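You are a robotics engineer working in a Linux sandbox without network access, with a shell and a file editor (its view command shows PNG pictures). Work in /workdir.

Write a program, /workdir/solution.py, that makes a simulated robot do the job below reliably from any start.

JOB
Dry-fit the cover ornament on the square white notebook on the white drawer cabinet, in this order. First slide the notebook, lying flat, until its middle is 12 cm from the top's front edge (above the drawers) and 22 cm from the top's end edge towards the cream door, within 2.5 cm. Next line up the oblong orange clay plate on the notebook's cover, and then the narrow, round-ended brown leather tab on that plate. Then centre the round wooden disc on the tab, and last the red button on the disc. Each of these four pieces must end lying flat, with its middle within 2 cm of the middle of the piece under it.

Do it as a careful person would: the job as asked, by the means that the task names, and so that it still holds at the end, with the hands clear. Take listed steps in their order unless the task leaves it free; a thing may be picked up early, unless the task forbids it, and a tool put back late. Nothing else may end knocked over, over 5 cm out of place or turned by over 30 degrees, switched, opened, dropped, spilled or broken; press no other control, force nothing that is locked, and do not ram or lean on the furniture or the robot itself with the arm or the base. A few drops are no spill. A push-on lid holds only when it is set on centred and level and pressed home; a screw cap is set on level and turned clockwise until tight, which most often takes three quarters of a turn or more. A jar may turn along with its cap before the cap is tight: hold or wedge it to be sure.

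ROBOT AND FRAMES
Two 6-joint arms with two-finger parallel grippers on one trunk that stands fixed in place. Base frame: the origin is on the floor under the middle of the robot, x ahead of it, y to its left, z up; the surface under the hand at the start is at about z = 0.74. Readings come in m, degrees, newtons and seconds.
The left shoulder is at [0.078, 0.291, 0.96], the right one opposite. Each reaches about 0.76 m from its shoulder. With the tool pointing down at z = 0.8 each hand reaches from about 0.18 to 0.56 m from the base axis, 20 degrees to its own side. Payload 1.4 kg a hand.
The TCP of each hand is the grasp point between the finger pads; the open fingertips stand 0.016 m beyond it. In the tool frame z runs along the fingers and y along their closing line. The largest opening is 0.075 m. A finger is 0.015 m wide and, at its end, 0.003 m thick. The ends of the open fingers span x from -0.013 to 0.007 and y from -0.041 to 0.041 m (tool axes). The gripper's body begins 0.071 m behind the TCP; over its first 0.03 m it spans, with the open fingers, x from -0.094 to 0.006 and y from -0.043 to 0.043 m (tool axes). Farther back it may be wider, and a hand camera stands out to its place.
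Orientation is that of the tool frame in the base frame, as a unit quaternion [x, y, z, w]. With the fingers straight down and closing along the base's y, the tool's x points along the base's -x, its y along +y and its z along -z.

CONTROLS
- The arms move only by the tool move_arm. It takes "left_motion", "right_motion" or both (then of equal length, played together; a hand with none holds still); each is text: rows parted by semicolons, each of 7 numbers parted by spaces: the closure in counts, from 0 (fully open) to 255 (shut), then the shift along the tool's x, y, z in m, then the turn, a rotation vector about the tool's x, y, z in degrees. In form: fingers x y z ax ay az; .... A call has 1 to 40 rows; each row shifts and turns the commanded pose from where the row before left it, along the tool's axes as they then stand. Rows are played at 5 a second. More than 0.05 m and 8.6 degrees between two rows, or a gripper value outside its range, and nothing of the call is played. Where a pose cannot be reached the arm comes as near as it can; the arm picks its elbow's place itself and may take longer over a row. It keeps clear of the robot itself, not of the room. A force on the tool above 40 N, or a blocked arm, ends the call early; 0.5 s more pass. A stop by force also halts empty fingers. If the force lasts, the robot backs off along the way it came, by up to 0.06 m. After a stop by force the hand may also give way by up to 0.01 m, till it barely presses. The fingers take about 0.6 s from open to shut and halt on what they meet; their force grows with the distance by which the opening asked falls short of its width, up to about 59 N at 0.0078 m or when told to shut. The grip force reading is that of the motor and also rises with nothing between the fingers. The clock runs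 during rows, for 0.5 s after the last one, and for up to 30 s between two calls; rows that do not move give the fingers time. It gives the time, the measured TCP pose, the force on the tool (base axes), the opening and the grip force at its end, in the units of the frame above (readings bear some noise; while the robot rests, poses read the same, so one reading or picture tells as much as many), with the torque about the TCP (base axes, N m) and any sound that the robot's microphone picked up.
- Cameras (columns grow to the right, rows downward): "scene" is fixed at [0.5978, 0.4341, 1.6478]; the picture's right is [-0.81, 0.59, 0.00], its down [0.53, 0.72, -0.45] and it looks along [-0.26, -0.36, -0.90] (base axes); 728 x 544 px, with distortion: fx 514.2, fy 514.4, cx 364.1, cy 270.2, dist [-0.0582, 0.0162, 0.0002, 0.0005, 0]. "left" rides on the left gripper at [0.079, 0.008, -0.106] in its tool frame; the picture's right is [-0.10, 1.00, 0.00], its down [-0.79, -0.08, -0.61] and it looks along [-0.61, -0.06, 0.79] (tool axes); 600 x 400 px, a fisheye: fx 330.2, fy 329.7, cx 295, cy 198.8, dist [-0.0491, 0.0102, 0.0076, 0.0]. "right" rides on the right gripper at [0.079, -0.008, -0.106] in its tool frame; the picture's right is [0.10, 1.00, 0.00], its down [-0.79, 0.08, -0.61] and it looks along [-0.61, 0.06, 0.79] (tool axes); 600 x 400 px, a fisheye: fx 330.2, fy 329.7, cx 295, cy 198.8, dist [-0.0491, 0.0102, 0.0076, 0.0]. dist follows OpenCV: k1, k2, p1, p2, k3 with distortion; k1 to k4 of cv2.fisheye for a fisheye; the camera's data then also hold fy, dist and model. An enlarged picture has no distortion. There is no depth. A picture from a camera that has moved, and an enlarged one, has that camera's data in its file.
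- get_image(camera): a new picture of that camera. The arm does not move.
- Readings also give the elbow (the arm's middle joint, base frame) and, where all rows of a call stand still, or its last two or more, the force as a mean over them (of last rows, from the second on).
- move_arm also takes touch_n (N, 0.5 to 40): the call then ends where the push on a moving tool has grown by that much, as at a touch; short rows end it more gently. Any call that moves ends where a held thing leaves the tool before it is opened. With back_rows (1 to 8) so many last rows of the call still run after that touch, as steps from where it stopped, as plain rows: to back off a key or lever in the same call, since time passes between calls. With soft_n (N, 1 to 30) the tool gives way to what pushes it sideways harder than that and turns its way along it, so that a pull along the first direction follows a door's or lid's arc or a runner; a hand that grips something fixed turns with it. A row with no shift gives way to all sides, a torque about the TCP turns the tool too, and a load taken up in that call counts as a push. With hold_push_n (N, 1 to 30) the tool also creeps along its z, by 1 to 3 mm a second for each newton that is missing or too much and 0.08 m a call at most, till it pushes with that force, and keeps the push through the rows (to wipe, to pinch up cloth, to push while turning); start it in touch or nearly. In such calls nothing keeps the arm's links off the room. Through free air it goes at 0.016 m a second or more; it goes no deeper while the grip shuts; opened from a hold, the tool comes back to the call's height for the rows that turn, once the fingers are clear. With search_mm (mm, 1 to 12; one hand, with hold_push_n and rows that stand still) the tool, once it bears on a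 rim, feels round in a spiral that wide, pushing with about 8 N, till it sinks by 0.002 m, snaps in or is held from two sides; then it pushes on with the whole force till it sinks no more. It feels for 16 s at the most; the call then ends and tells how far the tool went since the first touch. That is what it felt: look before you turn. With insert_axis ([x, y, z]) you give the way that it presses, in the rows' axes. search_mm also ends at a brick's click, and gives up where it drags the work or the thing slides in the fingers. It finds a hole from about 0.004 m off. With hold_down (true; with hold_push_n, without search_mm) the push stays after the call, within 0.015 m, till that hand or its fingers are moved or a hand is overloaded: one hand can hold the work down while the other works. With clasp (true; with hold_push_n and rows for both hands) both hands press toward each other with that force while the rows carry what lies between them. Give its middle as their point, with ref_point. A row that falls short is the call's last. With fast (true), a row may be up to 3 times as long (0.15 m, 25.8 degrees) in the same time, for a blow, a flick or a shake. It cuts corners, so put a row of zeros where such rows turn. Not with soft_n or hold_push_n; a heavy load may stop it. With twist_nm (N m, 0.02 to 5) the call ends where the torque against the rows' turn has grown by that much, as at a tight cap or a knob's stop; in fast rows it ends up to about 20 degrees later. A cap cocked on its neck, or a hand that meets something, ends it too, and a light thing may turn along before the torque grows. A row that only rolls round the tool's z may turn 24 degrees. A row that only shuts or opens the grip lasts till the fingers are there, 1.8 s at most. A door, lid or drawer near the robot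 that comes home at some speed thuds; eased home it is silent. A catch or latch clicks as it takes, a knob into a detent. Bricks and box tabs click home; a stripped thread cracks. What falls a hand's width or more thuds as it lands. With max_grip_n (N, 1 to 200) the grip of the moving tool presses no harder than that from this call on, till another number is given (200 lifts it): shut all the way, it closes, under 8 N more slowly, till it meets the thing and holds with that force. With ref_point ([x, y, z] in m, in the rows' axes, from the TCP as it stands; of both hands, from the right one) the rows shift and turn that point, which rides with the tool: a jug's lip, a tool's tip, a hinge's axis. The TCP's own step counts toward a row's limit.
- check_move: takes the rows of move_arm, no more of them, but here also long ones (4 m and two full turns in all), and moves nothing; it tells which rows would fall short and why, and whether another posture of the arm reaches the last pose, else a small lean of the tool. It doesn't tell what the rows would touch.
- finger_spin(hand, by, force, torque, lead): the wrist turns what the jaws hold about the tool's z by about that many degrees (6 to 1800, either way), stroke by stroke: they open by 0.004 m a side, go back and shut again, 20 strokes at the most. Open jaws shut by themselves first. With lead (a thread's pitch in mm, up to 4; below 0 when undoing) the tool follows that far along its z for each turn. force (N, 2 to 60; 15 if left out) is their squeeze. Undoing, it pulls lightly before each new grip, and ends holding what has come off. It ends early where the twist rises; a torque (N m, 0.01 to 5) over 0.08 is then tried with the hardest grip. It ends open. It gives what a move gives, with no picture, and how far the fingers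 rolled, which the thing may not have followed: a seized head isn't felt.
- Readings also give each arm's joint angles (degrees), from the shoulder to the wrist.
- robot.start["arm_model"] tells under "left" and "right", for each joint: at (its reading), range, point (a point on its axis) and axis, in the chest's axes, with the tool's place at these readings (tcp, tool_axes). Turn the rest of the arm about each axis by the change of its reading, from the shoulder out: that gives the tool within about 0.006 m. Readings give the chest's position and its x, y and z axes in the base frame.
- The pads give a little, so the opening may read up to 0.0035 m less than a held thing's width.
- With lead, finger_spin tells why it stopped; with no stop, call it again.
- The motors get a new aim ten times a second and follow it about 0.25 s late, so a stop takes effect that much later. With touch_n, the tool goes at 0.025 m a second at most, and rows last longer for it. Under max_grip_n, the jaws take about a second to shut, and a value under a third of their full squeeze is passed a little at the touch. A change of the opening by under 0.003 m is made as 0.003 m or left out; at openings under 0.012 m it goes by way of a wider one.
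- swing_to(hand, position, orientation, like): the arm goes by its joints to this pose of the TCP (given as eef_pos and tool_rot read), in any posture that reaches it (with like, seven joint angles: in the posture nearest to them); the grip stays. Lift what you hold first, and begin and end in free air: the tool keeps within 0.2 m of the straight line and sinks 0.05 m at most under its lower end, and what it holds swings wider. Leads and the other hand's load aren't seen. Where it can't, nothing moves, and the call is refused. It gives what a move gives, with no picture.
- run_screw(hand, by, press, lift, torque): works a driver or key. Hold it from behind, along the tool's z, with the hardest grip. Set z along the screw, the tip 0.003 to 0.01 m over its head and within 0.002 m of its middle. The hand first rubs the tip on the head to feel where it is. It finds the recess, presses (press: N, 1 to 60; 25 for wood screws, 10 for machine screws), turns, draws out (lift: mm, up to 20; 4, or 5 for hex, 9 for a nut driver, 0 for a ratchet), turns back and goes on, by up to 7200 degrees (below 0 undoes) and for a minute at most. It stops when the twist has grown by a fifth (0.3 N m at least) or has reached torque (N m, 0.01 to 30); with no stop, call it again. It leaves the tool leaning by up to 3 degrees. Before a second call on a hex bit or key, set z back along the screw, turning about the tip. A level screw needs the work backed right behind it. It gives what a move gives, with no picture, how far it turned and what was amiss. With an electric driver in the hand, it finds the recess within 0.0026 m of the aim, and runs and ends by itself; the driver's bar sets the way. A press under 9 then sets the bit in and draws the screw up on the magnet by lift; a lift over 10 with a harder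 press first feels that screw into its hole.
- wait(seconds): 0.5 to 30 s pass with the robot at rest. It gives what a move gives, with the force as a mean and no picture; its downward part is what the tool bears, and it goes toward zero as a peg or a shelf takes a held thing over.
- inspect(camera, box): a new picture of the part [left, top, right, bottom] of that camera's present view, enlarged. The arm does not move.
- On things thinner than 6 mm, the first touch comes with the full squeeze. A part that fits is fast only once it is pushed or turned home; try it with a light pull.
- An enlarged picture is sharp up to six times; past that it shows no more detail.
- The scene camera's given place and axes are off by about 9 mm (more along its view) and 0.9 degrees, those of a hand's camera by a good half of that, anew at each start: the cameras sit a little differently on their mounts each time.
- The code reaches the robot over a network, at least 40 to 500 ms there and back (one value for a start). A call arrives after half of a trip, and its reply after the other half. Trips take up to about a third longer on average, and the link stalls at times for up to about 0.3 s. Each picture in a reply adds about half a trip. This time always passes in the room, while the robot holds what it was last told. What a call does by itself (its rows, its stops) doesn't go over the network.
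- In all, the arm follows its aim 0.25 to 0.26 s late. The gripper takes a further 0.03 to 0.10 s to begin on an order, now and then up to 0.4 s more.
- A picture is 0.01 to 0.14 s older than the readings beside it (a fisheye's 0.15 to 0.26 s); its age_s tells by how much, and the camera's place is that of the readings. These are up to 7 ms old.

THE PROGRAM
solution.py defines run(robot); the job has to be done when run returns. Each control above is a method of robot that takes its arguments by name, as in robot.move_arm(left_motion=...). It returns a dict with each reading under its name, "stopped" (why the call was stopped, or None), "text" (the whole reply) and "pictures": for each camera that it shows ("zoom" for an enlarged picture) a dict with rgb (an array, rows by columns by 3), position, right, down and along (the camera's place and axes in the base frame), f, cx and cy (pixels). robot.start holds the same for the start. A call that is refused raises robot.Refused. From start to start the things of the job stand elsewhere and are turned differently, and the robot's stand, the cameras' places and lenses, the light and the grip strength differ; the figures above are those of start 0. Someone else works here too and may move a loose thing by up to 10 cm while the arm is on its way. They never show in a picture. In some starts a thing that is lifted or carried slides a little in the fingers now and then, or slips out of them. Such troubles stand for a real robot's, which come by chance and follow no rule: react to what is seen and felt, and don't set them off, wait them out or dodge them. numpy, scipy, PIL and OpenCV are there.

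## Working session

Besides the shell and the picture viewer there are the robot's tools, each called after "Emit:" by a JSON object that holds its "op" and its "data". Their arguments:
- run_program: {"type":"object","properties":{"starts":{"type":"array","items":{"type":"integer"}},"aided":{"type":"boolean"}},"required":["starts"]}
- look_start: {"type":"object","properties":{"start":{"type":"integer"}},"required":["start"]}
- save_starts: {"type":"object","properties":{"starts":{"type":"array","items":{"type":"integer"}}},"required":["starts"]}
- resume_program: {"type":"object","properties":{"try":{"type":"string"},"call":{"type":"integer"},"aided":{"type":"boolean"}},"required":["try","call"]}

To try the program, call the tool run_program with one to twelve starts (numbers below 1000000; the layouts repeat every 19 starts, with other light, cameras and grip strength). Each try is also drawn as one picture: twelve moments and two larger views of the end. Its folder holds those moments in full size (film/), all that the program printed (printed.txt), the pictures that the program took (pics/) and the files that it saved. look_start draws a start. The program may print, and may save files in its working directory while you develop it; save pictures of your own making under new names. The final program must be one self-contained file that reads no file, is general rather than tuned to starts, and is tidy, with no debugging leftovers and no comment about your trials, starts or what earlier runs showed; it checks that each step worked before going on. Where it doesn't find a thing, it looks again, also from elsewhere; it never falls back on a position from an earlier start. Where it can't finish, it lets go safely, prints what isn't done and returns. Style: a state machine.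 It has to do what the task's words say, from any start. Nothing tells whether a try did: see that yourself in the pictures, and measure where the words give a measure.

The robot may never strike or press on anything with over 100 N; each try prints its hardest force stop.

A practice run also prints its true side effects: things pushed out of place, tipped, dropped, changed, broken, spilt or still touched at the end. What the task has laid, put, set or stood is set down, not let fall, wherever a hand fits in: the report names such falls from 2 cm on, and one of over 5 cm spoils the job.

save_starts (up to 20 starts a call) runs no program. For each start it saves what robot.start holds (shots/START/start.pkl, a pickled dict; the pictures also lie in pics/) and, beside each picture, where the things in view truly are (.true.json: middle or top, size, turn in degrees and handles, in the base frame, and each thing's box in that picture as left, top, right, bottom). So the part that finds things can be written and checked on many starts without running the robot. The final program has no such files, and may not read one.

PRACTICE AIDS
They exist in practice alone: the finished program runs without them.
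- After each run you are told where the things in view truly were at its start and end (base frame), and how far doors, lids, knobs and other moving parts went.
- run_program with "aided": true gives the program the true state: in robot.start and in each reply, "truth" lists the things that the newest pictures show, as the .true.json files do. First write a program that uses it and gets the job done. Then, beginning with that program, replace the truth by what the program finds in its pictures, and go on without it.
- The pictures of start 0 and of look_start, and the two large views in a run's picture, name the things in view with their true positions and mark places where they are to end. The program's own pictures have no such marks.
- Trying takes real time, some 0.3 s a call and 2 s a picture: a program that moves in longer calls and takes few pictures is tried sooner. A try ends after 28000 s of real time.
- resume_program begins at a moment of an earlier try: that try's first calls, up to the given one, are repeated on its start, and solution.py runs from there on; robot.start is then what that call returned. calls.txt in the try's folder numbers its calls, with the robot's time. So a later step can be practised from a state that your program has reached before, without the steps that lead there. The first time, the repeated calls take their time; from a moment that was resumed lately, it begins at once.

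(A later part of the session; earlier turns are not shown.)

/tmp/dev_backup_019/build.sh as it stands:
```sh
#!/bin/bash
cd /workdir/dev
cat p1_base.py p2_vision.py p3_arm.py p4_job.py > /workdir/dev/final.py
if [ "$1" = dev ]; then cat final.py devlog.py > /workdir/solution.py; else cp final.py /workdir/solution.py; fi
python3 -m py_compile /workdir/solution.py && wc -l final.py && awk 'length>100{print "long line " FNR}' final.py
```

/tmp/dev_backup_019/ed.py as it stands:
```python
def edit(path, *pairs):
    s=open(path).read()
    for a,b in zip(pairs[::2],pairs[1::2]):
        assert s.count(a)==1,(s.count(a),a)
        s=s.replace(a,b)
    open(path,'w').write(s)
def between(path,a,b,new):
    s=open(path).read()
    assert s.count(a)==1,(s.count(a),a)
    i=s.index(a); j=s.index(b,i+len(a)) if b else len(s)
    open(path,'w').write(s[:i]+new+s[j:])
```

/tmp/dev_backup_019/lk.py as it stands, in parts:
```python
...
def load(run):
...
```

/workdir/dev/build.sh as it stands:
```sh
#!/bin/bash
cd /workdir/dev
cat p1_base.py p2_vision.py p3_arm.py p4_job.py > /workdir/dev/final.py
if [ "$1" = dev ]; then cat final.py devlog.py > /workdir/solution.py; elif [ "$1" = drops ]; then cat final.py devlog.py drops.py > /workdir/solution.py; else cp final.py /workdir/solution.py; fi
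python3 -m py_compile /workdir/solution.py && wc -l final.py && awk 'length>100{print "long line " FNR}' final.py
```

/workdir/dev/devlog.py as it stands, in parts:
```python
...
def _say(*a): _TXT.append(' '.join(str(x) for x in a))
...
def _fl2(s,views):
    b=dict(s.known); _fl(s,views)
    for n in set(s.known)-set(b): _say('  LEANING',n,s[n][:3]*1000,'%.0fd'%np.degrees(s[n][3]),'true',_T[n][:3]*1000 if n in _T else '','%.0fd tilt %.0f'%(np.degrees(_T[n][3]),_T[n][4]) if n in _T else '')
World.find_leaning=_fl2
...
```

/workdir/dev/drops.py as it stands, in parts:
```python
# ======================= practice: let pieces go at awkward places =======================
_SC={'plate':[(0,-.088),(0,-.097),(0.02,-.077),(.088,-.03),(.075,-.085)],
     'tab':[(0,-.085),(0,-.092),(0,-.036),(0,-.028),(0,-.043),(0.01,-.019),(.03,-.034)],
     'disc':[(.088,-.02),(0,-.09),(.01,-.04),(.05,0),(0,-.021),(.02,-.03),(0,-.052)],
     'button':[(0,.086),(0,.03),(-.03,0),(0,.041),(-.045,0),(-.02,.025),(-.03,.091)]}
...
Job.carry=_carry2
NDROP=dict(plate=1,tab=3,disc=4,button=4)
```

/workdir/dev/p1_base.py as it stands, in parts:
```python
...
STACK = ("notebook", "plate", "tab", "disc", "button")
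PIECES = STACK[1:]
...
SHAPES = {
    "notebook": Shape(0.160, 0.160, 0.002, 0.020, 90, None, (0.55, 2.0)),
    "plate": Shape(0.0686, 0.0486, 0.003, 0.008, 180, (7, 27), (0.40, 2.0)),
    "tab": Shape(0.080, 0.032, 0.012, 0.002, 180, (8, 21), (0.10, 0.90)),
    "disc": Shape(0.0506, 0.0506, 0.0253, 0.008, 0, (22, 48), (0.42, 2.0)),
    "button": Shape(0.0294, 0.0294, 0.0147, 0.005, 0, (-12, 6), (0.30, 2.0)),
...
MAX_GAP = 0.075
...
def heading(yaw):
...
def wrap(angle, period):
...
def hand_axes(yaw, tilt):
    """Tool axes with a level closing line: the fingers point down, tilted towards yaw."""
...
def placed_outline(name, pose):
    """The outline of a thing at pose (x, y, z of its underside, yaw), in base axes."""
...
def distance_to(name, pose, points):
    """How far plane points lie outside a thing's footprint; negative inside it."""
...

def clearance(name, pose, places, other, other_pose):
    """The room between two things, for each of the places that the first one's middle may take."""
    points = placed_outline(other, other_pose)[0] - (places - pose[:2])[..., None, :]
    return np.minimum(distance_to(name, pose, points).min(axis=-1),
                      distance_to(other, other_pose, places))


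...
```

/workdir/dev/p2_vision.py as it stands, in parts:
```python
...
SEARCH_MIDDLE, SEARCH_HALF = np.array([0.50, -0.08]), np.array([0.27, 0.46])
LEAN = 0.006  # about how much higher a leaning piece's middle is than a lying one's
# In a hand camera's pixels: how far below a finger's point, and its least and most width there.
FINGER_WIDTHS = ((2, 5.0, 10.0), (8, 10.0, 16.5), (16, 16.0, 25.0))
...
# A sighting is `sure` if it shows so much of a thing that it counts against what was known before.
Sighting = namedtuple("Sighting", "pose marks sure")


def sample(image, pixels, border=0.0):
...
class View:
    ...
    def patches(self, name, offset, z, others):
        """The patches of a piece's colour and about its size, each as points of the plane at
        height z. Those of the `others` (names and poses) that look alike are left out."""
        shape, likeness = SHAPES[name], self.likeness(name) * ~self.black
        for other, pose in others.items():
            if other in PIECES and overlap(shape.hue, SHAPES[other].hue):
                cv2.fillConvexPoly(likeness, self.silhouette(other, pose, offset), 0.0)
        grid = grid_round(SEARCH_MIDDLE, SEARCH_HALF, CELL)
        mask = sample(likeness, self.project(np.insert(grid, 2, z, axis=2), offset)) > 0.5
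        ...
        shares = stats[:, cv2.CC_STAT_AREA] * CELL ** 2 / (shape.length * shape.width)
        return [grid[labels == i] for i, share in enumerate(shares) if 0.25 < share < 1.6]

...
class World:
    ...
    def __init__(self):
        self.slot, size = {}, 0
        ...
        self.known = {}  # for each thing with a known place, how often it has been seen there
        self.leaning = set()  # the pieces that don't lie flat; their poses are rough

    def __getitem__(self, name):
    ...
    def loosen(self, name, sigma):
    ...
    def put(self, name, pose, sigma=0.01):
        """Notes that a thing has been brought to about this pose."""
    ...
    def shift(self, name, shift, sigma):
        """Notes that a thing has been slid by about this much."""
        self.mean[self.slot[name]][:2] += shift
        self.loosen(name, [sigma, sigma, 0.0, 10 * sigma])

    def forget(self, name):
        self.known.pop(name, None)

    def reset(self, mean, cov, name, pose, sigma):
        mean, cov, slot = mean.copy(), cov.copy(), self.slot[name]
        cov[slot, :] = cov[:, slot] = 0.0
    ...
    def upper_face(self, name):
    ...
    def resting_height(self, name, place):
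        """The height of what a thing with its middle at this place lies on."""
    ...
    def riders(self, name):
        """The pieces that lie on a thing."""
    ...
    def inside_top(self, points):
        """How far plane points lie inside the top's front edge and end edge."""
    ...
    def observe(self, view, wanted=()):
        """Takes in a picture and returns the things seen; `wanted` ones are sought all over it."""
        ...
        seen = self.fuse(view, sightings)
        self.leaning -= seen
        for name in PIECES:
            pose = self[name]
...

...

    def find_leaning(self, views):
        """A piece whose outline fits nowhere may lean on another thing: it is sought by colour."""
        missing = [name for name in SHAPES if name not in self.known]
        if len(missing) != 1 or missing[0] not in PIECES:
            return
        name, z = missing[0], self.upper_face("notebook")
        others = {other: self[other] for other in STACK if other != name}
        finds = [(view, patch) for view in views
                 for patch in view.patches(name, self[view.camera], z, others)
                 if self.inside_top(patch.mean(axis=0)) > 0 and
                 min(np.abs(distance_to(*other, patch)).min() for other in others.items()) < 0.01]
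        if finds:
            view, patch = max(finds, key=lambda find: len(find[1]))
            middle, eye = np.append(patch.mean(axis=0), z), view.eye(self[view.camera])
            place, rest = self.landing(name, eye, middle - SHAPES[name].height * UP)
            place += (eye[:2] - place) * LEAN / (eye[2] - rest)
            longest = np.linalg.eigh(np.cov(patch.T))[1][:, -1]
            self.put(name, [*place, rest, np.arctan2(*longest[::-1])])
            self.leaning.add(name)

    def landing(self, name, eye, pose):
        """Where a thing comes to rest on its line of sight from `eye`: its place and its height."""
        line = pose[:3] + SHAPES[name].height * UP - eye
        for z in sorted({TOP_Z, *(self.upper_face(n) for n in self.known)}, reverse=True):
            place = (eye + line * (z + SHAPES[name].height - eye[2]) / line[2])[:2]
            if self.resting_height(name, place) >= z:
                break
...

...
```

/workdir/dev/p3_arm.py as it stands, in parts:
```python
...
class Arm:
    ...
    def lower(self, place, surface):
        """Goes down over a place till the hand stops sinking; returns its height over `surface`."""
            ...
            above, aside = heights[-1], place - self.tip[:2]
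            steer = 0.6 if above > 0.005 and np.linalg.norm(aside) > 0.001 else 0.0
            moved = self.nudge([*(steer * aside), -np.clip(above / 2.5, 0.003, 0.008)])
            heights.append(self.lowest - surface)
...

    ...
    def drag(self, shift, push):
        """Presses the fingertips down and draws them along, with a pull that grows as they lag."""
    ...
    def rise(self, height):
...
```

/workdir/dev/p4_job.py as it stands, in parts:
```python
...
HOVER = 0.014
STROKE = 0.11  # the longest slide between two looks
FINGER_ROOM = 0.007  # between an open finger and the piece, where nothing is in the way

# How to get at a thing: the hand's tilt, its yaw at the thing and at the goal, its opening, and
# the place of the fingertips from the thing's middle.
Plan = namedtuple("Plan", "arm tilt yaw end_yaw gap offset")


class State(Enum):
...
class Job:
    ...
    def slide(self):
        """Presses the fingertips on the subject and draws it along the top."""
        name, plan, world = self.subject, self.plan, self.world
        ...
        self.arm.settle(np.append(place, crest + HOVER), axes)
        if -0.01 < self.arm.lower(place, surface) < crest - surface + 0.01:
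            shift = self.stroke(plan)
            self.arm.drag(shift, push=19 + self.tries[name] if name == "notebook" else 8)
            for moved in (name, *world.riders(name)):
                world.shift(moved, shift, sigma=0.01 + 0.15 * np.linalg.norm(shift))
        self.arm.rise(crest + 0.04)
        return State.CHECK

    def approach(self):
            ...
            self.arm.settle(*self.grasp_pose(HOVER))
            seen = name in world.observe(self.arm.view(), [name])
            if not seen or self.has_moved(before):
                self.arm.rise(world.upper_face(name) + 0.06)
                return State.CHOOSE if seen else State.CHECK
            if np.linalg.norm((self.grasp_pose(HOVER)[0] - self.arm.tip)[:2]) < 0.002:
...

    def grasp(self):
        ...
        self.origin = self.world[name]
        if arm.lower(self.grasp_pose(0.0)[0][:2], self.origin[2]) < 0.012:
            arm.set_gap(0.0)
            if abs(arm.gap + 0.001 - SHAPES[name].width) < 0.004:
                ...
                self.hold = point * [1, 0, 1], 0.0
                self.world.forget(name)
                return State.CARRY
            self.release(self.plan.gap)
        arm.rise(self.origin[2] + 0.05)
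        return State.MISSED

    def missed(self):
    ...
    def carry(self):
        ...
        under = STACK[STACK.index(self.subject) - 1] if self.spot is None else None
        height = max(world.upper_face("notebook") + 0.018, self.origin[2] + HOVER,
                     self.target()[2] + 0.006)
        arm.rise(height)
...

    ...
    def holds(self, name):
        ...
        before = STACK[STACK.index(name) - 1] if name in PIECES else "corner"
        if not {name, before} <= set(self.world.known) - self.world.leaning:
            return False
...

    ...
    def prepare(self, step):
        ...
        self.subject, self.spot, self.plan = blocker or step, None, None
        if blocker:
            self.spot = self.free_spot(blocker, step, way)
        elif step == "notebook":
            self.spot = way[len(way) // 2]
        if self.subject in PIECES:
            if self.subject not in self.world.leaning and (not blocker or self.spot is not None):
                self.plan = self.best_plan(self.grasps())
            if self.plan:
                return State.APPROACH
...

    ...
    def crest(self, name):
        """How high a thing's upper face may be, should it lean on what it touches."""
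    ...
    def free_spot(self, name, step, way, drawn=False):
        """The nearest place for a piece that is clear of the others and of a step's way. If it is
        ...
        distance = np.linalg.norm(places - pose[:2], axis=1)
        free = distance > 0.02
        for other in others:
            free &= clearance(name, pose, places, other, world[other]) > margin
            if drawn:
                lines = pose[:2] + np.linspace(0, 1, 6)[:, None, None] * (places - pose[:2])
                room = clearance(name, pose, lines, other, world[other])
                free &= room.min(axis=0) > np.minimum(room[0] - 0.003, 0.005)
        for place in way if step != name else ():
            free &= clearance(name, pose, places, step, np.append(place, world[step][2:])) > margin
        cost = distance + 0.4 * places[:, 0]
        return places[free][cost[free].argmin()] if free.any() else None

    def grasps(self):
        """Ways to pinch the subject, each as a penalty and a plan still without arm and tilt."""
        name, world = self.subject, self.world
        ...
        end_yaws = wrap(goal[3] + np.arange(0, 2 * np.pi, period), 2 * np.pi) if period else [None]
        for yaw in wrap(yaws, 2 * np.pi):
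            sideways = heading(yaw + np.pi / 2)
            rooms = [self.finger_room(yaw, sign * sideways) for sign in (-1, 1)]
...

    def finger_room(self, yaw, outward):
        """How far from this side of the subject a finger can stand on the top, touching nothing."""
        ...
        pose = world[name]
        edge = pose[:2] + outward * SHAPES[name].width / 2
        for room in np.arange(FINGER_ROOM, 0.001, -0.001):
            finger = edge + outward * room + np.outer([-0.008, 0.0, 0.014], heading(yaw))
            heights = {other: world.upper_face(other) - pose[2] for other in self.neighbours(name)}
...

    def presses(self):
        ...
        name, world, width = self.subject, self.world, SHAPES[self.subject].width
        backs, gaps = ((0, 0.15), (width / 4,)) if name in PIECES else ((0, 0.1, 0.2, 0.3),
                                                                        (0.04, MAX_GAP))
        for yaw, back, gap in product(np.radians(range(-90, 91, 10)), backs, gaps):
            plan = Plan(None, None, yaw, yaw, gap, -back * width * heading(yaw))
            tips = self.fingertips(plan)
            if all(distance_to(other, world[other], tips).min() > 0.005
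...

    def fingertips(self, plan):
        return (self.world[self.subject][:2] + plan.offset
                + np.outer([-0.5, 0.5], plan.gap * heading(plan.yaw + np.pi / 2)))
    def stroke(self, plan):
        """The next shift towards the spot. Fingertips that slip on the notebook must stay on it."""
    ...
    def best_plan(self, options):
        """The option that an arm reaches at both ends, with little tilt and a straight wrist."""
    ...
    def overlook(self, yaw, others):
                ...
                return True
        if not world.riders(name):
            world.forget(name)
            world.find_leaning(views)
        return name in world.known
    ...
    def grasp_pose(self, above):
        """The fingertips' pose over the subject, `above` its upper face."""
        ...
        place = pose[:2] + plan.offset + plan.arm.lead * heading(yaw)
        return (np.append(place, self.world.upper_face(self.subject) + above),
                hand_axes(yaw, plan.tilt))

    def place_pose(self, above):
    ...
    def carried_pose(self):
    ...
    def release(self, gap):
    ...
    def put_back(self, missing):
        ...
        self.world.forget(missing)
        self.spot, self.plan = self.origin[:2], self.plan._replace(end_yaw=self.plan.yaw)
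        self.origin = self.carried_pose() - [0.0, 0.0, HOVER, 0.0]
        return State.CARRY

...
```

```bash
cd /workdir/dev; grep -E 'DROP|LEAN|STOPP|STATE (slide|appr|miss|give)' ../runs/024_start3/dev.txt | tail -16 | cut -c1-170; echo; grep -E 'DROP|LEAN|STOPP|STATE (slide|appr|miss|give)' ../runs/024_start7/dev.txt | tail -36 | cut -c1-170; grep LOOK ../runs/024_start3/dev.txt | tail -18 | cut -c1-150
```

```text
DROP tab [ -1.5 -83.7]
  LEANING tab [416.  -29.3 740. ] -179d true [414. -33. 740.] 177d tilt 51
  LEANING tab [413.8 -27.3 740. ] -180d true [414. -33. 740.] 177d tilt 51
STATE slide tab spot [397.8 -67.3] right tilt 0 yaw 0->0 gap 8 off [0. 0.] true [ -3. -87.   0.] tilt 51
STATE slide tab spot [377.5 -64.2] right tilt 0 yaw 30->30 gap 8 off [-4.2 -2.4] true [ -4. -96.   0.] tilt 0
STATE approach tab spot None right tilt 5 yaw -3->-3 gap 44 off [-0. -1.] true [ -26. -113.    0.] tilt 0
STATE approach disc spot None right tilt 15 yaw 45->45 gap 65 off [-0.  0.] true [ 129. -107.    0.] tilt 0
DROP disc [50.5 -1.6]
  LEANING disc [469.6  41.4 760.5] 101d true [474.  41. 757.] 127d tilt 14
  LEANING disc [469.8  40.2 760.6] 104d true [474.  41. 757.] 127d tilt 14
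STATE slide disc spot [469.8  -7.8] right tilt 15 yaw 40->40 gap 13 off [0. 0.] true [ 57. -13.  17.] tilt 14
STATE approach plate spot None left tilt 0 yaw -32->-3 gap 63 off [0. 0.] true [-42.  -9.  20.] tilt 0
STATE approach tab spot None left tilt 0 yaw 38->-2 gap 46 off [-0.  0.] true [  2. -67.  20.] tilt 0
   STOPPED stopped in row 6 (left hand): the held thing left the tool; the commanded pose is now the measured one
  LEANING tab [408.6  -4.  760.6] -146d true [414.  -4. 760.] -147d tilt 6
STATE give_up tab spot None  true [ -3. -58.  20.] tilt 6

   STOPPED stopped in row 8 (right hand): the held thing left the tool; the commanded pose is now the measured one
DROP disc [51.7  0.7]
STATE approach disc spot None right tilt 5 yaw 30->40 gap 65 off [-0.  0.] true [  55. -221.    0.] tilt 0
DROP disc [ 89.6 -21.7]
  LEANING disc [494.1 -27.5 740. ] 102d true [499. -28. 740.] 87d tilt 34
  LEANING disc [334.8 210.5 740. ] 175d true [499. -28. 740.] 87d tilt 34
  LEANING disc [474.1 -11.4 759.9] 81d true [499. -28. 740.] 87d tilt 34
  LEANING disc [492.3 -26.4 740. ] 99d true [499. -28. 740.] 87d tilt 34
STATE slide disc spot [532.3 -26.4] right tilt 25 yaw 30->30 gap 13 off [0. 0.] true [ 89. -33.   0.] tilt 34
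  LEANING disc [473.7 -36.4 759.9] 97d true [493. -29. 740.] 87d tilt 42
  LEANING disc [489.4 -28.1 740. ] 98d true [493. -29. 740.] 87d tilt 42
STATE slide disc spot [529.4 -44.1] right tilt 20 yaw 20->20 gap 13 off [0. 0.] true [ 85. -34.   0.] tilt 42
  LEANING disc [472.8 -36.1 759.8] 97d true [488. -30. 740.] 86d tilt 43
  LEANING disc [472.4 -31.8 759.8] 92d true [488. -30. 740.] 86d tilt 43
STATE slide disc spot [456.4 -63.8] right tilt 10 yaw 30->30 gap 13 off [0. 0.] true [ 84. -35.   0.] tilt 43
  LEANING disc [493.7 -39.6 740. ] 96d true [497. -39. 739.] 80d tilt 29
  LEANING disc [492.4 -41.1 740. ] 102d true [497. -39. 739.] 80d tilt 29
STATE slide disc spot [524.4 -57.1] right tilt 15 yaw 30->30 gap 13 off [-6.6 -3.8] true [ 93. -44.  -1.] tilt 29
  LEANING disc [492.2 -35.4 740. ] 106d true [499. -36. 740.] 84d tilt 28
  LEANING disc [492.  -35.7 740. ] 102d true [499. -36. 740.] 84d tilt 28
STATE slide disc spot [524.  -51.7] right tilt 15 yaw 30->30 gap 13 off [-6.6 -3.8] true [ 95. -41.   0.] tilt 28
  LEANING disc [488.  -31.9 740. ] 105d true [495. -34. 738.] 96d tilt 31
  LEANING disc [489.5 -32.5 740. ] 102d true [495. -34. 738.] 96d tilt 31
STATE slide disc spot [529.5 -32.5] right tilt 20 yaw 30->30 gap 13 off [0. 0.] true [ 91. -39.  -2.] tilt 31
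  LEANING disc [480.  -43.5 740. ] 101d true [477. -49. 737.] 70d tilt 36
  LEANING disc [465.2 -40.7 759.8] 85d true [477. -49. 737.] 70d tilt 36
STATE slide disc spot [457.2 -64.7] right tilt 5 yaw 30->30 gap 13 off [0. 0.] true [ 84. -52.  -3.] tilt 36
  LEANING disc [486.5 -47.3 740. ] 101d true [482. -52. 738.] 73d tilt 30
  LEANING disc [485.9 -47.3 740. ] 102d true [482. -52. 738.] 73d tilt 30
STATE slide disc spot [541.9 -47.3] right tilt 20 yaw 30->30 gap 13 off [0. 0.] true [ 89. -55.  -2.] tilt 30
  LEANING disc [465.9 -78.1 759.8] 98d true [455. -78. 738.] 66d tilt 32
STATE slide notebook spot [414.    8.6] right tilt 0 yaw 40->40 gap 75 off [-24.5 -20.6] true [0. 0. 0.] tilt 0
  LEANING disc [489.7 -65.1 740. ] 96d true [484. -68. 736.] 53d tilt 29
STATE slide disc spot [521.7 -81.1] right tilt 10 yaw 30->30 gap 13 off [0. 0.] true [ 80. -84.  -4.] tilt 29
  LEANING disc [482.6 -63.9 740. ] 97d true [478. -67. 734.] 48d tilt 35
STATE give_up disc spot [522.6 -71.9] right tilt 15 yaw 20->20 gap 13 off [0. 0.] true [ 75. -83.  -6.] tilt 35
  LOOK 44 call 368 right 0.3s not48[-6,2,0d] tab30[-5,1,-0d] dis60[-7,2] | drop [] missed [] off [ -4.4  -6.9 -11.3] [-4.8  5.3  2.1] 
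  LOOK 45 call 371 right 0.3s not50[-6,2,0d] tab29[-5,1,-0d] dis60[-7,2] | drop [] missed [] off [ -4.7  -6.7 -11.4] [-4.7  5.3  2. ] 
  LOOK 46 call 395 right 0.6s not58[-6,2,0d] tab45[-4,1,0d] but36[-5,3] cor28[-3,2,0d] | drop [] missed ['disc', 'plate'] off [  2.1 -15.  -11.7] [-5.
  LOOK 47 call 398 right 0.6s not60[-6,2,0d] tab39[-4,1,0d] but36[-5,3] | drop [] missed ['disc', 'plate'] off [  3.2 -16.9 -10.9] [-5.6  3.7  1.8] 
  LOOK 48 call 401 right 0.5s not54[-6,2,0d] tab40[-5,1,0d] but36[-5,3] cor30[-3,2,0d] | drop [] missed ['disc'] off [  0.1 -12.7 -11.5] [-5.7  3.8  1
  LOOK 49 call 404 right 0.7s not64[-6,2,0d] pla48[-5,1,-0d] tab46[-5,1,0d] but36[-5,3] cor35[-3,2,0d] | drop [] missed ['disc'] off [  1.3 -15.9 -10.
  LOOK 50 call 425 right 1.8s not51[-5,1,0d] pla68*[-5,1,-0d] tab46*[-4,2,-0d] dis59[-4,2] but36[-5,3] cor23[-3,2,0d] | drop [] missed [] off [  0.6 -
  LOOK 51 call 431 left 0.3s not74[-5,1,0d] pla70[-5,1,-0d] tab50[-4,2,-0d] dis59[-4,2] | drop [] missed [] off [-7.9 -4.9 -1. ] [-3.8 -1.1 -0.4] 
  LOOK 52 call 438 left 0.2s not59[-5,1,0d] pla70[-5,2,0d] dis46[-4,1] | drop [] missed [] off [-8.9 -5.3 -1.3] [-4.1 -1.2 -0.4] 
  LOOK 53 call 450 left 0.2s not47[-5,1,1d] tab38[-4,1,0d] dis19[-4,2] but14[-5,3] | drop [] missed [] off [-8.4 -4.8 -0.3] [-3.5 -1.7 -0.5] hold [-0.
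  LOOK 54 call 455 left 0.2s not47[-5,1,1d] tab38[-4,1,0d] | drop [] missed [] off [-7.8 -4.3 -0.1] [-3.3 -1.5 -0.4] hold [-0.6  0.3  0.8] -0
  LOOK 55 call 469 left 0.4s not63[-5,1,0d] pla70[-5,1,-0d] tab41[-5,1,0d] dis54[-4,1] but32[-5,3] | drop [] missed [] off [-7.5 -4.4 -0.5] [-3.3 -1.7
  LOOK 56 call 474 left 0.3s not58[-6,1,0d] pla58[-5,1,-0d] tab40[-4,0,0d] dis59[-4,1] but36[-6,3] cor40[-3,1,0d] | drop [] missed [] off [-9.9 -3.2  
  LOOK 57 call 481 left 0.6s not47[-6,1,0d] pla39[-6,1,-0d] tab32[-5,-0,0d] dis45[-4,1] but36[-6,3] cor30[-3,1,0d] | drop [] missed [] off [-10.2  -3.
  LOOK 58 call 495 left 1.2s not59[-6,1,0d] pla46[-6,0,-0d] dis54*[-6,1] but36[-6,3] cor38[-4,1,0d] | drop [] missed ['tab'] off [-8.1 -3.2  0.3] [-3.
  LOOK 59 call 498 left 0.4s not79[-6,1,0d] pla66[-6,1,-0d] tab42[-5,-0,-3d] dis55[-7,1] but19[-6,3] | drop [] missed [] off [-7.9 -4.1 -1.1] [-3.5 -1
  LOOK 60 call 501 left 0.8s not60[-6,1,0d] pla57[-6,1,-0d] dis53[-7,0] but36[-6,3] cor41[-4,2,0d] | drop [] missed ['tab'] off [-8.8 -3.2  0.6] [-3.4
  LOOK 61 call 504 left 0.6s not65[-6,1,0d] pla59[-5,1,-0d] dis56[-7,0] but36[-6,3] | drop [] missed ['tab'] off [-8.8 -3.6  0.1] [-3.6 -0.9 -0.3] 
```

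```bash
cd /workdir/dev; grep -n -E 'DROP disc|STATE slide disc' ../runs/024_start7/dev.txt | cut -c1-60; awk '/^STATE slide disc/{p++; q=1} /^STATE check/{q=0} q&&(p==1||p==4)' ../runs/024_start7/dev.txt | cut -c1-150; grep LOOK ../runs/024_start7/dev.txt | awk '{print $2,$5}' | tail -50 | tr '\n' ' '; python3 - <<'E'
from lk import *
L=load('024_start7'); print([(i,e['state']) for i,e in enumerate(L)][48:66])
E
python3 lk.py 024_start7:54,55,56,57,58,59 024_start3:46,48,50,58,60,61 cols=4 s=.64
```

```text
465:DROP disc [51.7  0.7]
505:DROP disc [ 89.6 -21.7]
542:STATE slide disc spot [532.3 -26.4] right tilt 25 yaw 30
579:STATE slide disc spot [529.4 -44.1] right tilt 20 yaw 20
615:STATE slide disc spot [456.4 -63.8] right tilt 10 yaw 30
649:STATE slide disc spot [524.4 -57.1] right tilt 15 yaw 30
685:STATE slide disc spot [524.  -51.7] right tilt 15 yaw 30
721:STATE slide disc spot [529.5 -32.5] right tilt 20 yaw 30
756:STATE slide disc spot [457.2 -64.7] right tilt 5 yaw 30-
787:STATE slide disc spot [541.9 -47.3] right tilt 20 yaw 30
858:STATE slide disc spot [521.7 -81.1] right tilt 10 yaw 30
STATE slide disc spot [532.3 -26.4] right tilt 25 yaw 30->30 gap 13 off [0. 0.] true [ 89. -33.   0.] tilt 34
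     mv 495 r set_gap<slide tip [415.  -16.  876.1] lag [-0.1  0.3  2.4] [ 0.4 -0.4  0.2] gap 14.4 F [1.4, 0.9, 0.9]
     mv 496 r go<slide tip [492.9 -23.5 803.6] lag [0.3 2.7 7.7] [ 0.6 -0.8 -0.2] gap 14.4 F [-0.8, -0.5, 2.4]
     mv 497 r nudge<settle<slide tip [491.6 -24.8 788.9] lag [-0.3  4.   8.2] [ 0.5 -0.6  0.3] gap 14.4 F [-0.4, 0.7, 1.6]
     mv 498 r nudge<settle<slide tip [493.5 -27.  783.8] lag [0.9 3.2 8. ] [ 0.5 -0.7  0.6] gap 14.4 F [0.0, 0.4, 1.8]
     mv 499 r nudge<lower<slide tip [493.6 -26.8 776.6] lag [1.7 3.  8.8] [ 0.5 -0.8  0.6] gap 14.4 F [-0.6, 0.5, 0.9]
     mv 500 r nudge<lower<slide tip [493.1 -26.7 768.1] lag [1.9 2.9 8.3] [ 0.5 -0.7  0.6] gap 14.4 F [-0.2, 0.8, 1.4]
     mv 501 r nudge<lower<slide tip [497.4 -24.  765. ] lag [ 6.   5.4 12.6] [ 1.1 -1.7  0.5] gap 14.4 F [0.7, 0.3, 2.2]
     mv 502 r nudge<lower<slide tip [500.8 -22.2 762. ] lag [12.1  8.4 15.8] [ 1.7 -3.1  0.4] gap 14.4 F [1.5, 0.8, 2.8]
     mv 503 r nudge<lower<slide tip [505.9 -21.7 757.9] lag [21.8 11.2 16.5] [ 2.6 -4.8  0.1] gap 14.4 F [6.1, 2.9, 1.0]
     mv 504 r nudge<lower<slide tip [504.3 -22.3 758.3] lag [28.  13.1 20.2] [ 3.4 -6.2  0.1] gap 14.4 F [5.1, 2.9, 1.8]
     mv 505 r nudge<lower<slide tip [503.  -23.6 758.7] lag [33.7 14.2 24. ] [ 3.8 -7.2 -0.1] gap 14.4 F [6.6, 3.7, 1.3]
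     mv 506 r nudge<lower<slide tip [502.1 -24.  758.6] lag [38.9 15.4 27.4] [ 4.1 -8.2 -0.4] gap 14.1 F [6.7, 2.4, 3.0]
     mv 507 r nudge<lower<slide tip [499.9 -23.8 758.4] lag [42.3 16.9 30.7] [ 4.6 -9.  -0.5] gap 14.1 F [7.1, 1.7, 3.7]
     mv 508 r press<drag<slide tip [517.7 -35.1 747.8] lag [14.2  8.3 18.2] [ 2.1 -3.8 -0.1] gap 14.4 F [-4.3, -3.1, 1.5]
     mv 509 r press<drag<slide tip [519.4 -35.2 739.9] lag [-6.1 -1.2 16.6] [-0.7  1.2  0. ] gap 14.4 F [-8.4, -4.2, 8.2]
     mv 510 r press<drag<slide tip [539.1 -24.1 740.2] lag [-9.  -1.  12.2] [-0.6  1.9  0.7] gap 14.4 F [-9.9, -5.5, 4.4]
     mv 511 r press<drag<slide tip [547.2 -21.2 740.6] lag [-2.9  4.7 13.2] [ 0.7 -0.   0.7] gap 14.4 F [-7.9, -3.9, 5.3]
     mv 512 r press<drag<slide tip [547.6 -19.  745.1] lag [0.3 2.1 4.4] [ 0.2 -0.4  0.3] gap 14.4 F [-2.2, -1.1, 1.3]
     mv 513 r nudge<rise<slide tip [543.8 -22.3 802.9] lag [ -3.3  -1.  -11.5] [-0.4  0.7  0.3] gap 14.4 F [-0.5, -0.1, -2.3]
STATE slide disc spot [524.4 -57.1] right tilt 15 yaw 30->30 gap 13 off [-6.6 -3.8] true [ 93. -44.  -1.] tilt 29
     mv 593 r set_gap<slide tip [435.  -45.9 855.6] lag [-0.4  0.6  2.1] [ 0.2 -0.3  0.3] gap 12.2 F [0.8, 0.8, 1.7]
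     mv 594 r go<slide tip [483.4 -44.  800.4] lag [-2.5  0.9  4.6] [-0.1 -0.3  0. ] gap 12.2 F [-5.8, -3.1, 0.8]
     mv 595 r nudge<settle<slide tip [487.9 -42.7 790.4] lag [-0.3  2.9  7.6] [ 0.1 -1.   0.2] gap 12.2 F [-0.1, 0.6, 0.5]
     mv 596 r nudge<settle<slide tip [487.2 -44.6 784.5] lag [0.8 3.1 7.7] [ 0.1 -1.1  0.1] gap 12.2 F [-2.4, -1.1, 1.4]
     mv 597 r nudge<lower<slide tip [486.8 -45.1 777.1] lag [1.3 2.7 8.3] [ 0.1 -1.1  0.1] gap 12.2 F [0.6, 0.3, 1.0]
     mv 598 r nudge<lower<slide tip [486.1 -45.  769. ] lag [1.2 2.7 8.2] [ 0.  -1.   0.1] gap 12.2 F [0.4, 0.7, 0.9]
     mv 599 r nudge<lower<slide tip [489.7 -42.9 765.8] lag [ 4.6  4.7 13. ] [ 0.5 -1.7  0. ] gap 12.2 F [-2.9, -0.8, 2.3]
     mv 600 r nudge<lower<slide tip [493.8 -40.9 763.9] lag [10.8  7.7 17.8] [ 1.1 -2.8  0.1] gap 12.2 F [2.9, 1.5, 4.2]
     mv 601 r nudge<lower<slide tip [501.1 -38.2 759.3] lag [22.1 12.5 19. ] [ 2.3 -5.3 -0.2] gap 11.8 F [5.5, 2.7, 3.0]
     mv 602 r nudge<lower<slide tip [501.  -39.9 758.1] lag [30.7 14.6 21.8] [ 3.  -7.2 -0.3] gap 11.8 F [4.6, 1.8, 4.3]
     mv 603 r nudge<lower<slide tip [499.2 -41.7 758.7] lag [37.7 15.7 26. ] [ 3.4 -8.4 -0.4] gap 11.8 F [6.1, 2.9, 4.6]
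     mv 604 r nudge<lower<slide tip [497.1 -43.8 758.5] lag [43.4 15.4 29.5] [ 3.6 -9.5 -0.6] gap 11.8 F [6.7, 1.2, 3.8]
     mv 605 r press<drag<slide tip [507.8 -69.7 740.8] lag [4.6 4.6 8.5] [ 0.8 -1.7  0.2] gap 12.2 F [-5.5, -2.0, 1.0]
     mv 606 r press<drag<slide tip [508.9 -69.8 739.3] lag [-16.2  -3.2  19.4] [-1.3  3.2  0.4] gap 12.2 F [-6.3, -2.5, 9.4]
     mv 607 r press<drag<slide tip [521.4 -65.6 739.7] lag [-28.   -5.9  11.5] [-2.1  5.9  0.8] gap 12.2 F [-9.2, -3.4, 10.6]
     mv 608 r press<drag<slide tip [557.6 -52.3 743.4] lag [-1.7  5.4  9.4] [ 0.5 -0.2  0.6] gap 12.2 F [-4.0, -0.9, 2.6]
     mv 609 r press<drag<slide tip [558.8 -49.  749.5] lag [1.  3.1 6. ] [ 0.1 -0.8  0.2] gap 12.2 F [-5.3, -2.5, 0.3]
     mv 610 r nudge<rise<slide tip [554.1 -52.3 803. ] lag [ -3.3   0.1 -11. ] [-0.6  0.8  0.4] gap 12.2 F [0.1, 0.8, -1.6]
50 right 51 right 52 right 53 right 54 right 55 right 56 right 57 right 58 right 59 left 60 left 61 right 62 right 63 right 64 right 65 right 66 right 67 right 68 right 69 right 70 right 71 right 72 right 73 right 74 right 75 right 76 right 77 right 78 right 79 right 80 right 81 right 82 right 83 right 84 right 85 right 86 right 87 right 88 right 89 right 90 right 91 right 92 right 93 right 94 left 95 left 96 right 97 right 98 right 99 right [(48, 'inspect'), (49, 'approach'), (50, 'approach'), (51, 'check'), (52, 'check'), (53, 'inspect'), (54, 'approach'), (55, 'check'), (56, 'check'), (57, 'inspect'), (58, 'inspect'), (59, 'inspect'), (60, 'inspect'), (61, 'inspect'), (62, 'inspect'), (63, 'check'), (64, 'check'), (65, 'inspect')]
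```

View /tmp/m0.png

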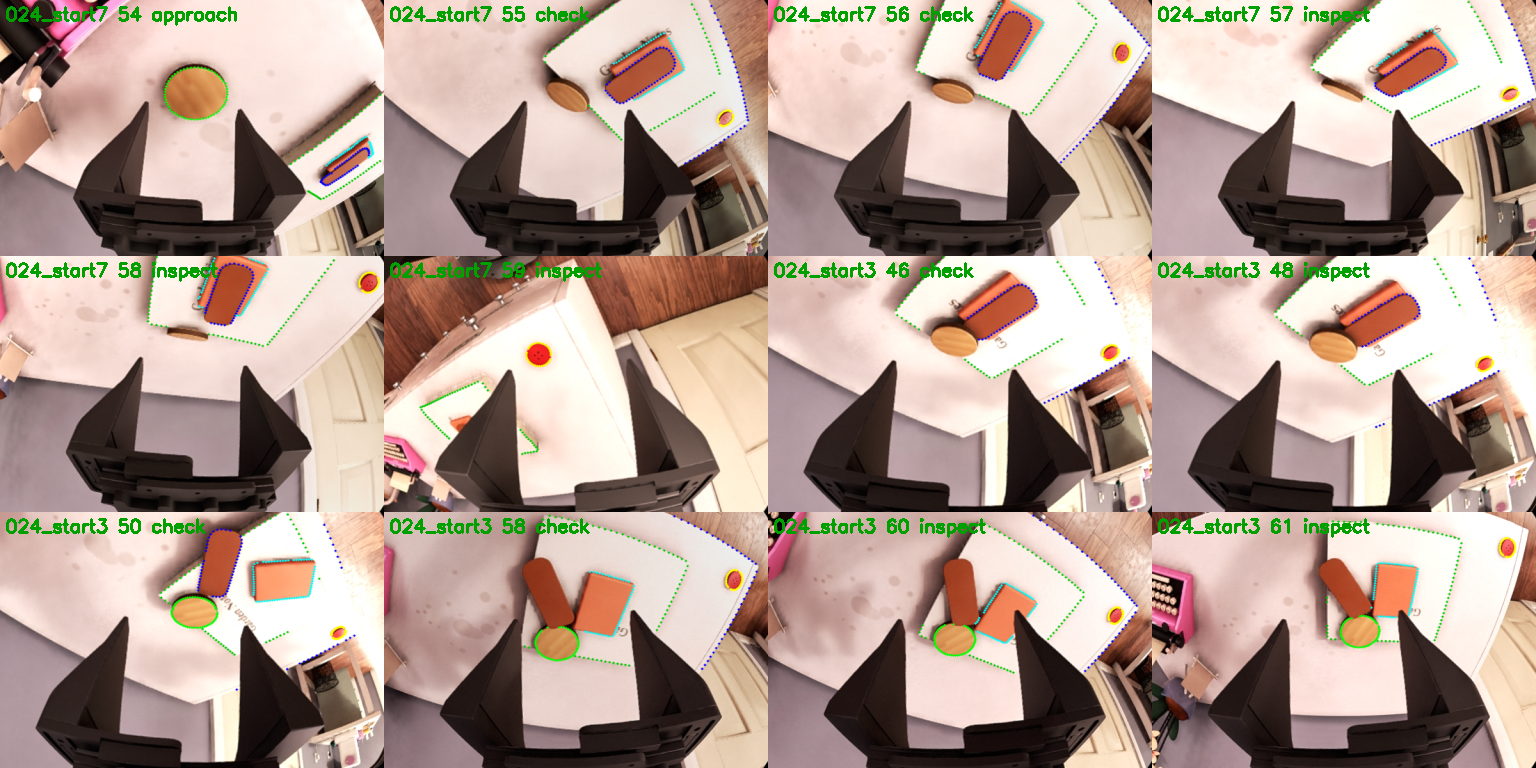

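```bash
cd /workdir/dev; python3 - <<'E'
from ed import *
edit('p1_base.py',
'''def clearance(name''','''def outward(name, pose, point):
    """The way that leads from a plane point straight out of, or away from, a thing's footprint."""
    ahead, behind = (distance_to(name, pose, point + s * np.eye(2)) for s in (0.004, -0.004))
    return heading(np.arctan2(*(ahead - behind)[::-1]))


def clearance(name''')
edit('p2_vision.py',
'''LEAN = 0.006  # about how much higher a leaning piece's middle is than a lying one's
''','''SAG = 0.005  # about how much lower a piece's middle is when it leans on a thing than when on it
''',
'''Sighting = namedtuple("Sighting", "pose marks sure")
''','''Sighting = namedtuple("Sighting", "pose marks sure")
Lean = namedtuple("Lean", "support downhill")
''',
'''        self.leaning = set()  # the pieces that don't lie flat; their poses are rough
''','''        self.leaning = {}  # the Lean of each piece that doesn't lie flat; its pose is a rough one
''',
'''        self.leaning -= seen
''','''        self.leaning = {name: lean for name, lean in self.leaning.items() if name not in seen}
''',
'''        self.loosen(name, [sigma, sigma, 0.0, 10 * sigma])

    def forget(self, name):
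        self.known.pop(name, None)
''','''        self.loosen(name, [sigma, sigma, 0.0, 10 * sigma])
        self.leaning.pop(name, None)

    def forget(self, name):
        self.known.pop(name, None)
        self.leaning.pop(name, None)
''',
'if 0.25 < share < 1.6]','if 0.2 < share < 1.6]')
between('p2_vision.py','''    def find_leaning(self, views):''','''    def landing(self''',
'''    def find_leaning(self, views):
        """A piece whose outline fits nowhere may lean on another thing: it is sought by colour."""
        missing = [name for name in SHAPES if name not in self.known]
        if len(missing) != 1 or missing[0] not in PIECES:
            return
        name, z, finds = missing[0], self.upper_face("notebook"), []
        others = {other: self[other] for other in STACK if other != name}
        for view in views:
            for patch in view.patches(name, self[view.camera], z, others):
                touched = [other for other, pose in others.items()
                           if np.abs(distance_to(other, pose, patch)).min() < 0.008]
                middle = patch.mean(axis=0)
                if (touched and self.inside_top(middle) > 0
                        and np.linalg.norm(middle - self[name][:2]) < 0.13):
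                    finds.append((patch, view, max(touched, key=self.upper_face)))
        if finds:
            patch, view, support = max(finds, key=lambda find: len(find[0]))
            eye, face = view.eye(self[view.camera]), self.upper_face(support) + SHAPES[name].height
            place = eye[:2] + (patch.mean(axis=0) - eye[:2]) * (eye[2] - face + SAG) / (eye[2] - z)
            downhill = outward(support, self[support], place)
            place += downhill * max(0.003 - distance_to(support, self[support], place), 0.0)
            longest = np.linalg.eigh(np.cov(patch.T))[1][:, -1]
            self.put(name, [*place, self.resting_height(name, place), np.arctan2(*longest[::-1])])
            self.leaning[name] = Lean(support, downhill)

''')
edit('p3_arm.py',
'''            steer = 0.6 if above > 0.005 and np.linalg.norm(aside) > 0.001 else 0.0
''','''            free = above > 0.005 and np.linalg.norm((self.position - self.aim[0])[:2]) < 0.01
            steer = 0.6 if free and np.linalg.norm(aside) > 0.001 else 0.0
''')
edit('p4_job.py',
'''# How to get at a thing: the hand's tilt, its yaw at the thing and at the goal, its opening, and
# the place of the fingertips from the thing's middle.
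Plan = namedtuple("Plan", "arm tilt yaw end_yaw gap offset")
''','''# How to get at a thing: the hand's yaw at the thing and at the goal, its opening, the place of the
# fingertips from the thing's middle, their push in newtons if they slide it, the arm and its tilt.
Plan = namedtuple("Plan", "yaw end_yaw gap offset push arm tilt", defaults=(0.0, None, None))
''',
'''        """Presses the fingertips on the subject and draws it along the top."""''',
'''        """Presses the fingertips on the subject, or down behind it, and draws it along."""''',
'''            self.arm.drag(shift, push=19 + self.tries[name] if name == "notebook" else 8)
''','''            self.arm.drag(shift, plan.push)
''',
'''            seen = name in world.observe(self.arm.view(), [name])
''','''            seen = name in world.observe(self.arm.view(), [name]) or name in world.leaning
''',
'''        if arm.lower(self.grasp_pose(0.0)[0][:2], self.origin[2]) < 0.012:
''','''        raised = self.crest(name) - self.world.upper_face(name)
        if arm.lower(self.grasp_pose(0.0)[0][:2], self.origin[2]) < raised + 0.012:
''',
'''                self.world.forget(name)
                return State.CARRY
            self.release(self.plan.gap)
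        arm.rise(self.origin[2] + 0.05)
''','''                self.world.forget(name)
                return State.CARRY
            self.release(self.plan.gap)
        self.world.shift(name, np.zeros(2), sigma=0.005)
        arm.rise(self.origin[2] + raised + 0.05)
''',
'''        height = max(world.upper_face("notebook") + 0.018, self.origin[2] + HOVER,
''','''        height = max(world.upper_face("notebook") + 0.018, arm.lowest + HOVER,
''',
'''        self.origin = self.carried_pose() - [0.0, 0.0, HOVER, 0.0]
''','',
'''set(self.world.known) - self.world.leaning:''','''self.world.known.keys() - self.world.leaning.keys():''',
'''            if self.subject not in self.world.leaning and (not blocker or self.spot is not None):
                self.plan = self.best_plan(self.grasps())
''','''            if not aside or self.spot is not None:
                self.plan = self.best_plan(self.grasps())
''',
'''        if blocker:
            self.spot = self.free_spot(blocker, step, way)
''','''        lean = self.world.leaning.get(self.subject)
        if lean and lean.support == "notebook":
            self.spot = self.world[self.subject][:2] + SWEEP * lean.downhill
            if self.world.inside_top(self.spot) > 0.01:
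                self.plan = self.best_plan(self.sweeps(lean))
            if self.plan:
                return State.SLIDE
        aside = blocker or lean  # such a piece is first laid flat in a free spot
        if aside:
            self.spot = self.free_spot(self.subject, step, way)
''',
'''STROKE = 0.11  # the longest slide between two looks
''','''STROKE = 0.11  # the longest slide between two looks
SWEEP = 0.06  # the stroke that takes a leaning piece off the notebook's edge
''',
'''        if not world.riders(name):
            world.forget(name)
''','''        if not world.riders(name) and name not in world.leaning:
            world.forget(name)
''',
'''        return (np.append(place, self.world.upper_face(self.subject) + above),
                hand_axes(yaw, plan.tilt))
''','''        return np.append(place, self.crest(self.subject) + above), hand_axes(yaw, plan.tilt)
''',
'''                self.arm.rise(world.upper_face(name) + 0.06)
''','''                self.arm.rise(self.arm.lowest + 0.04)
''',
'''        free = distance > 0.02
        for other in others:
            free &= clearance(name, pose, places, other, world[other]) > margin
            if drawn:
                lines = pose[:2] + np.linspace(0, 1, 6)[:, None, None] * (places - pose[:2])
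                room = clearance(name, pose, lines, other, world[other])
                free &= room.min(axis=0) > np.minimum(room[0] - 0.003, 0.005)
''','''        free, cost = distance > 0.02, distance + 0.4 * places[:, 0]
        lines = pose[:2] + np.linspace(0, 1, 6)[:, None, None] * (places - pose[:2])
        for other in others:
            room = clearance(name, pose, lines if drawn else lines[-1:], other, world[other])
            free &= (room[-1] > 0.004) & (room.min(axis=0) > np.minimum(room[0] - 0.003, 0.005))
            cost += 12 * np.maximum(margin - room[-1], 0)
''',
'''        cost = distance + 0.4 * places[:, 0]
        return places''','''        return places''')
between('p4_job.py','''        for yaw in wrap(yaws, 2 * np.pi):
            sideways''','''    def finger_room(''',
'''        lean = world.leaning.get(name)
        for yaw, end_yaw in product(wrap(yaws, 2 * np.pi), end_yaws):
            sideways = heading(yaw + np.pi / 2)
            if lean is None:
                rooms = [self.finger_room(yaw, sign * sideways) for sign in (-1, 1)]
                if min(rooms) >= 0.0015:
                    yield (4000 * (FINGER_ROOM - min(rooms)),
                           Plan(yaw, end_yaw, shape.width + sum(rooms),
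                                sideways * (rooms[1] - rooms[0]) / 2))
            elif abs(sideways @ lean.downhill) < 0.5:  # only across its slope is it level
                yield (60 * abs(sideways @ lean.downhill) - 5 * heading(yaw) @ lean.downhill,
                       Plan(yaw, end_yaw, shape.width + 3 * FINGER_ROOM, np.zeros(2)))

''')
edit('p4_job.py',
'''    def finger_room(self, yaw, outward):''','''    def finger_room(self, yaw, side):''',
'''        edge = pose[:2] + outward * SHAPES''','''        edge = pose[:2] + side * SHAPES''',
'''            finger = edge + outward * room''','''            finger = edge + side * room''',
'''        backs, gaps = ((0, 0.15), (width / 4,)) if name in PIECES else ((0, 0.1, 0.2, 0.3),
                                                                        (0.04, MAX_GAP))
''','''        if name in PIECES:
            backs, gaps, push = (0, 0.15), (width / 4,), 8
        else:
            backs, gaps, push = (0, 0.1, 0.2, 0.3), (0.04, MAX_GAP), 20 + self.tries[name]
''',
'''            plan = Plan(None, None, yaw, yaw, gap, -back * width * heading(yaw))
''','''            plan = Plan(yaw, yaw, gap, -back * width * heading(yaw), push)
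''',
'''    def fingertips(self, plan):
''','''    def sweeps(self, lean):
        """Ways to set the fingertips on the notebook, behind a piece that leans on its edge."""
        name, pose = self.subject, self.world[self.subject]
        extent = ((pose[:2] - placed_outline(name, pose)[0]) @ lean.downhill).max()
        for yaw in np.radians(range(-90, 91, 10)):
            along = heading(yaw) @ lean.downhill
            behind = extent + 0.011 + 0.005 * along
            yield -25 * abs(along), Plan(yaw, yaw, 0.012, -behind * lean.downhill, push=3)

    def fingertips(self, plan):
''',
'''each as a penalty and a plan still without arm and tilt."""''','''each as a penalty and a plan that still lacks arm and tilt."""''')
edit('devlog.py',"_say('  LEANING',n,","_say('  LEANING',n,s.leaning[n],(s[n][:2]-s['notebook'][:2])*1000,")
E
./build.sh drops; python3 lean.py disc 024_start7:55,56,57,58,63,64 024_start3:46,47,48;  python3 lean.py tab 023_start3:35,36 024_start3:58,60,61; sed -n '/def prepare/,/def neighbours/p' p4_job.py
```

```text
1474 final.py
024_start7 55 [(1416, array([491., -29.]))] (array([ 86.8, -32.7]), np.float64(0.74)) true [ 89. -33.]
024_start7 56 [(1688, array([275., 131.])), (3540, array([353., 233.])), (2156, array([438., 336.])), (1300, array([490., -29.]))] (array([ 86.1, -32.2]), np.float64(0.74)) true [ 89. -33.]
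024_start7 57 [(1768, array([284.,  47.])), (1352, array([337., 197.])), (1288, array([323., 314.])), (820, array([431., 352.])), (652, array([492., -27.]))] (array([ 86. , -32.2]), np.float64(0.74)) true [ 89. -33.]
024_start7 58 [(864, array([487., -28.])), (4024, array([ 602., -368.]))] (array([ 81.5, -30.9]), np.float64(0.74)) true [ 89. -33.]
024_start7 63 [(4056, array([499., 295.])), (924, array([486., -26.]))] (array([ 82.2, -30. ]), np.float64(0.74)) true [ 85. -34.]
024_start7 64 [(2932, array([444., 259.])), (752, array([484., -28.])), (616, array([ 568., -335.]))] (array([ 81.4, -30.5]), np.float64(0.74)) true [ 85. -34.]
024_start3 46 [(2640, array([312., 341.])), (2108, array([478.,  50.]))] (array([ 57.3, -12.7]), np.float64(0.7605294832306364)) true [ 57. -13.]
024_start3 47 [(2460, array([312., 281.])), (632, array([394., 364.])), (2024, array([480.,  45.])), (1336, array([ 589., -289.]))] (array([ 57.2, -12.2]), np.float64(0.7605368230622893)) true [ 57. -13.]
024_start3 48 [(1164, array([243., 106.])), (1184, array([310., 350.])), (2088, array([478.,  51.]))] (array([ 57.3, -12.6]), np.float64(0.7605389956964766)) true [ 57. -13.]
023_start3 35 [(1624, array([393., -29.])), (804, array([ 534., -381.])), (1768, array([ 657., -402.]))] (array([-17.3, -90.5]), np.float64(0.74)) true [-17. -92.]
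023_start3 36 [(3552, array([ 308., -470.])), (960, array([ 347., -497.])), (1376, array([394., -27.]))] (array([-16.4, -89.2]), np.float64(0.74)) true [-17. -92.]
024_start3 58 [(3104, array([414.,  -3.]))] (array([ -0.1, -57.7]), np.float64(0.7606130664046186)) true [ -3. -58.]
024_start3 60 [(744, array([287.,  69.])), (2992, array([413.,  -2.])), (2164, array([ 580., -288.]))] (array([ -0.7, -58. ]), np.float64(0.7606015220924759)) true [ -3. -58.]
024_start3 61 [(1820, array([ 280., -246.])), (3064, array([412.,  -4.])), (3240, array([ 738., -517.]))] (array([ -1.3, -58.7]), np.float64(0.7606003667116988)) true [ -3. -58.]
    def prepare(self, step):
        """Sets subject, spot and plan for a step, or for clearing its way; returns the move."""
        way = self.route() if step == "notebook" else self.goal(step)[None, :2]
        blocker = self.blocker(step, way)
        self.subject, self.spot, self.plan = blocker or step, None, None
        lean = self.world.leaning.get(self.subject)
        if lean and lean.support == "notebook":
            self.spot = self.world[self.subject][:2] + SWEEP * lean.downhill
            if self.world.inside_top(self.spot) > 0.01:
                self.plan = self.best_plan(self.sweeps(lean))
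            if self.plan:
                return State.SLIDE
        aside = blocker or lean  # such a piece is first laid flat in a free spot
        if aside:
            self.spot = self.free_spot(self.subject, step, way)
        elif step == "notebook":
            self.spot = way[len(way) // 2]
        if self.subject in PIECES:
            if not aside or self.spot is not None:
                self.plan = self.best_plan(self.grasps())
            if self.plan:
                return State.APPROACH
            self.spot = self.free_spot(self.subject, step, way, drawn=True)
        if self.spot is not None:
            self.plan = self.best_plan(self.presses())
        return State.SLIDE if self.plan else State.GIVE_UP

    def neighbours(self, name):
```

```bash
cd /workdir/dev; python3 - <<'E'
from ed import *
edit('p4_job.py',
'''arm.lowest + HOVER,
''','''self.origin[2] + HOVER,
''',
'''                self.world.forget(name)
                return State.CARRY
''','''                self.origin[2] = arm.lowest
                self.world.forget(name)
                return State.CARRY
''',
'''self.plan._replace(end_yaw=self.plan.yaw)
''','''self.plan._replace(end_yaw=self.plan.yaw)
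        self.origin = self.carried_pose() - [0.0, 0.0, HOVER, 0.0]
''',
'''        if -0.01 < self.arm.lower(place, surface) < crest - surface + 0.01:
            shift = self.stroke(plan)
            self.arm.drag(shift, plan.push)
            for moved in (name, *world.riders(name)):
                world.shift(moved, shift, sigma=0.01 + 0.15 * np.linalg.norm(shift))
''','''        landed = -0.01 < self.arm.lower(place, surface) < crest - surface + 0.01
        shift = landed * self.stroke(plan)
        if landed:
            self.arm.drag(shift, plan.push)
        for moved in (name, *world.riders(name)):
            world.shift(moved, shift, sigma=0.01 + 0.15 * np.linalg.norm(shift))
''')
edit('drops.py',
"'plate':[(0,-.088),(0,-.097),(0.02,-.077),(.088,-.03),(.075,-.085)]","'plate':[(0,-.085),(0,-.089),(.088,-.03)]",
"'tab':[(0,-.085),(0,-.092),(0,-.036),(0,-.028),(0,-.043),(0.01,-.019),(.03,-.034)]","'tab':[(0,-.085),(0,-.036),(0,-.028),(.095,-.03)]",
"(.088,-.02),(0,-.09),(.01,-.04),(.05,0),(0,-.021),(.02,-.03),(0,-.052)]","(.088,-.02),(0,-.086),(.01,-.04),(.046,0),(0,-.021),(.02,-.03)]",
"NDROP=dict(plate=1,tab=3,disc=4,button=4)","NDROP=dict(plate=1,tab=1,disc=3,button=4)")
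E
./build.sh drops
```

```text
1477 final.py
```

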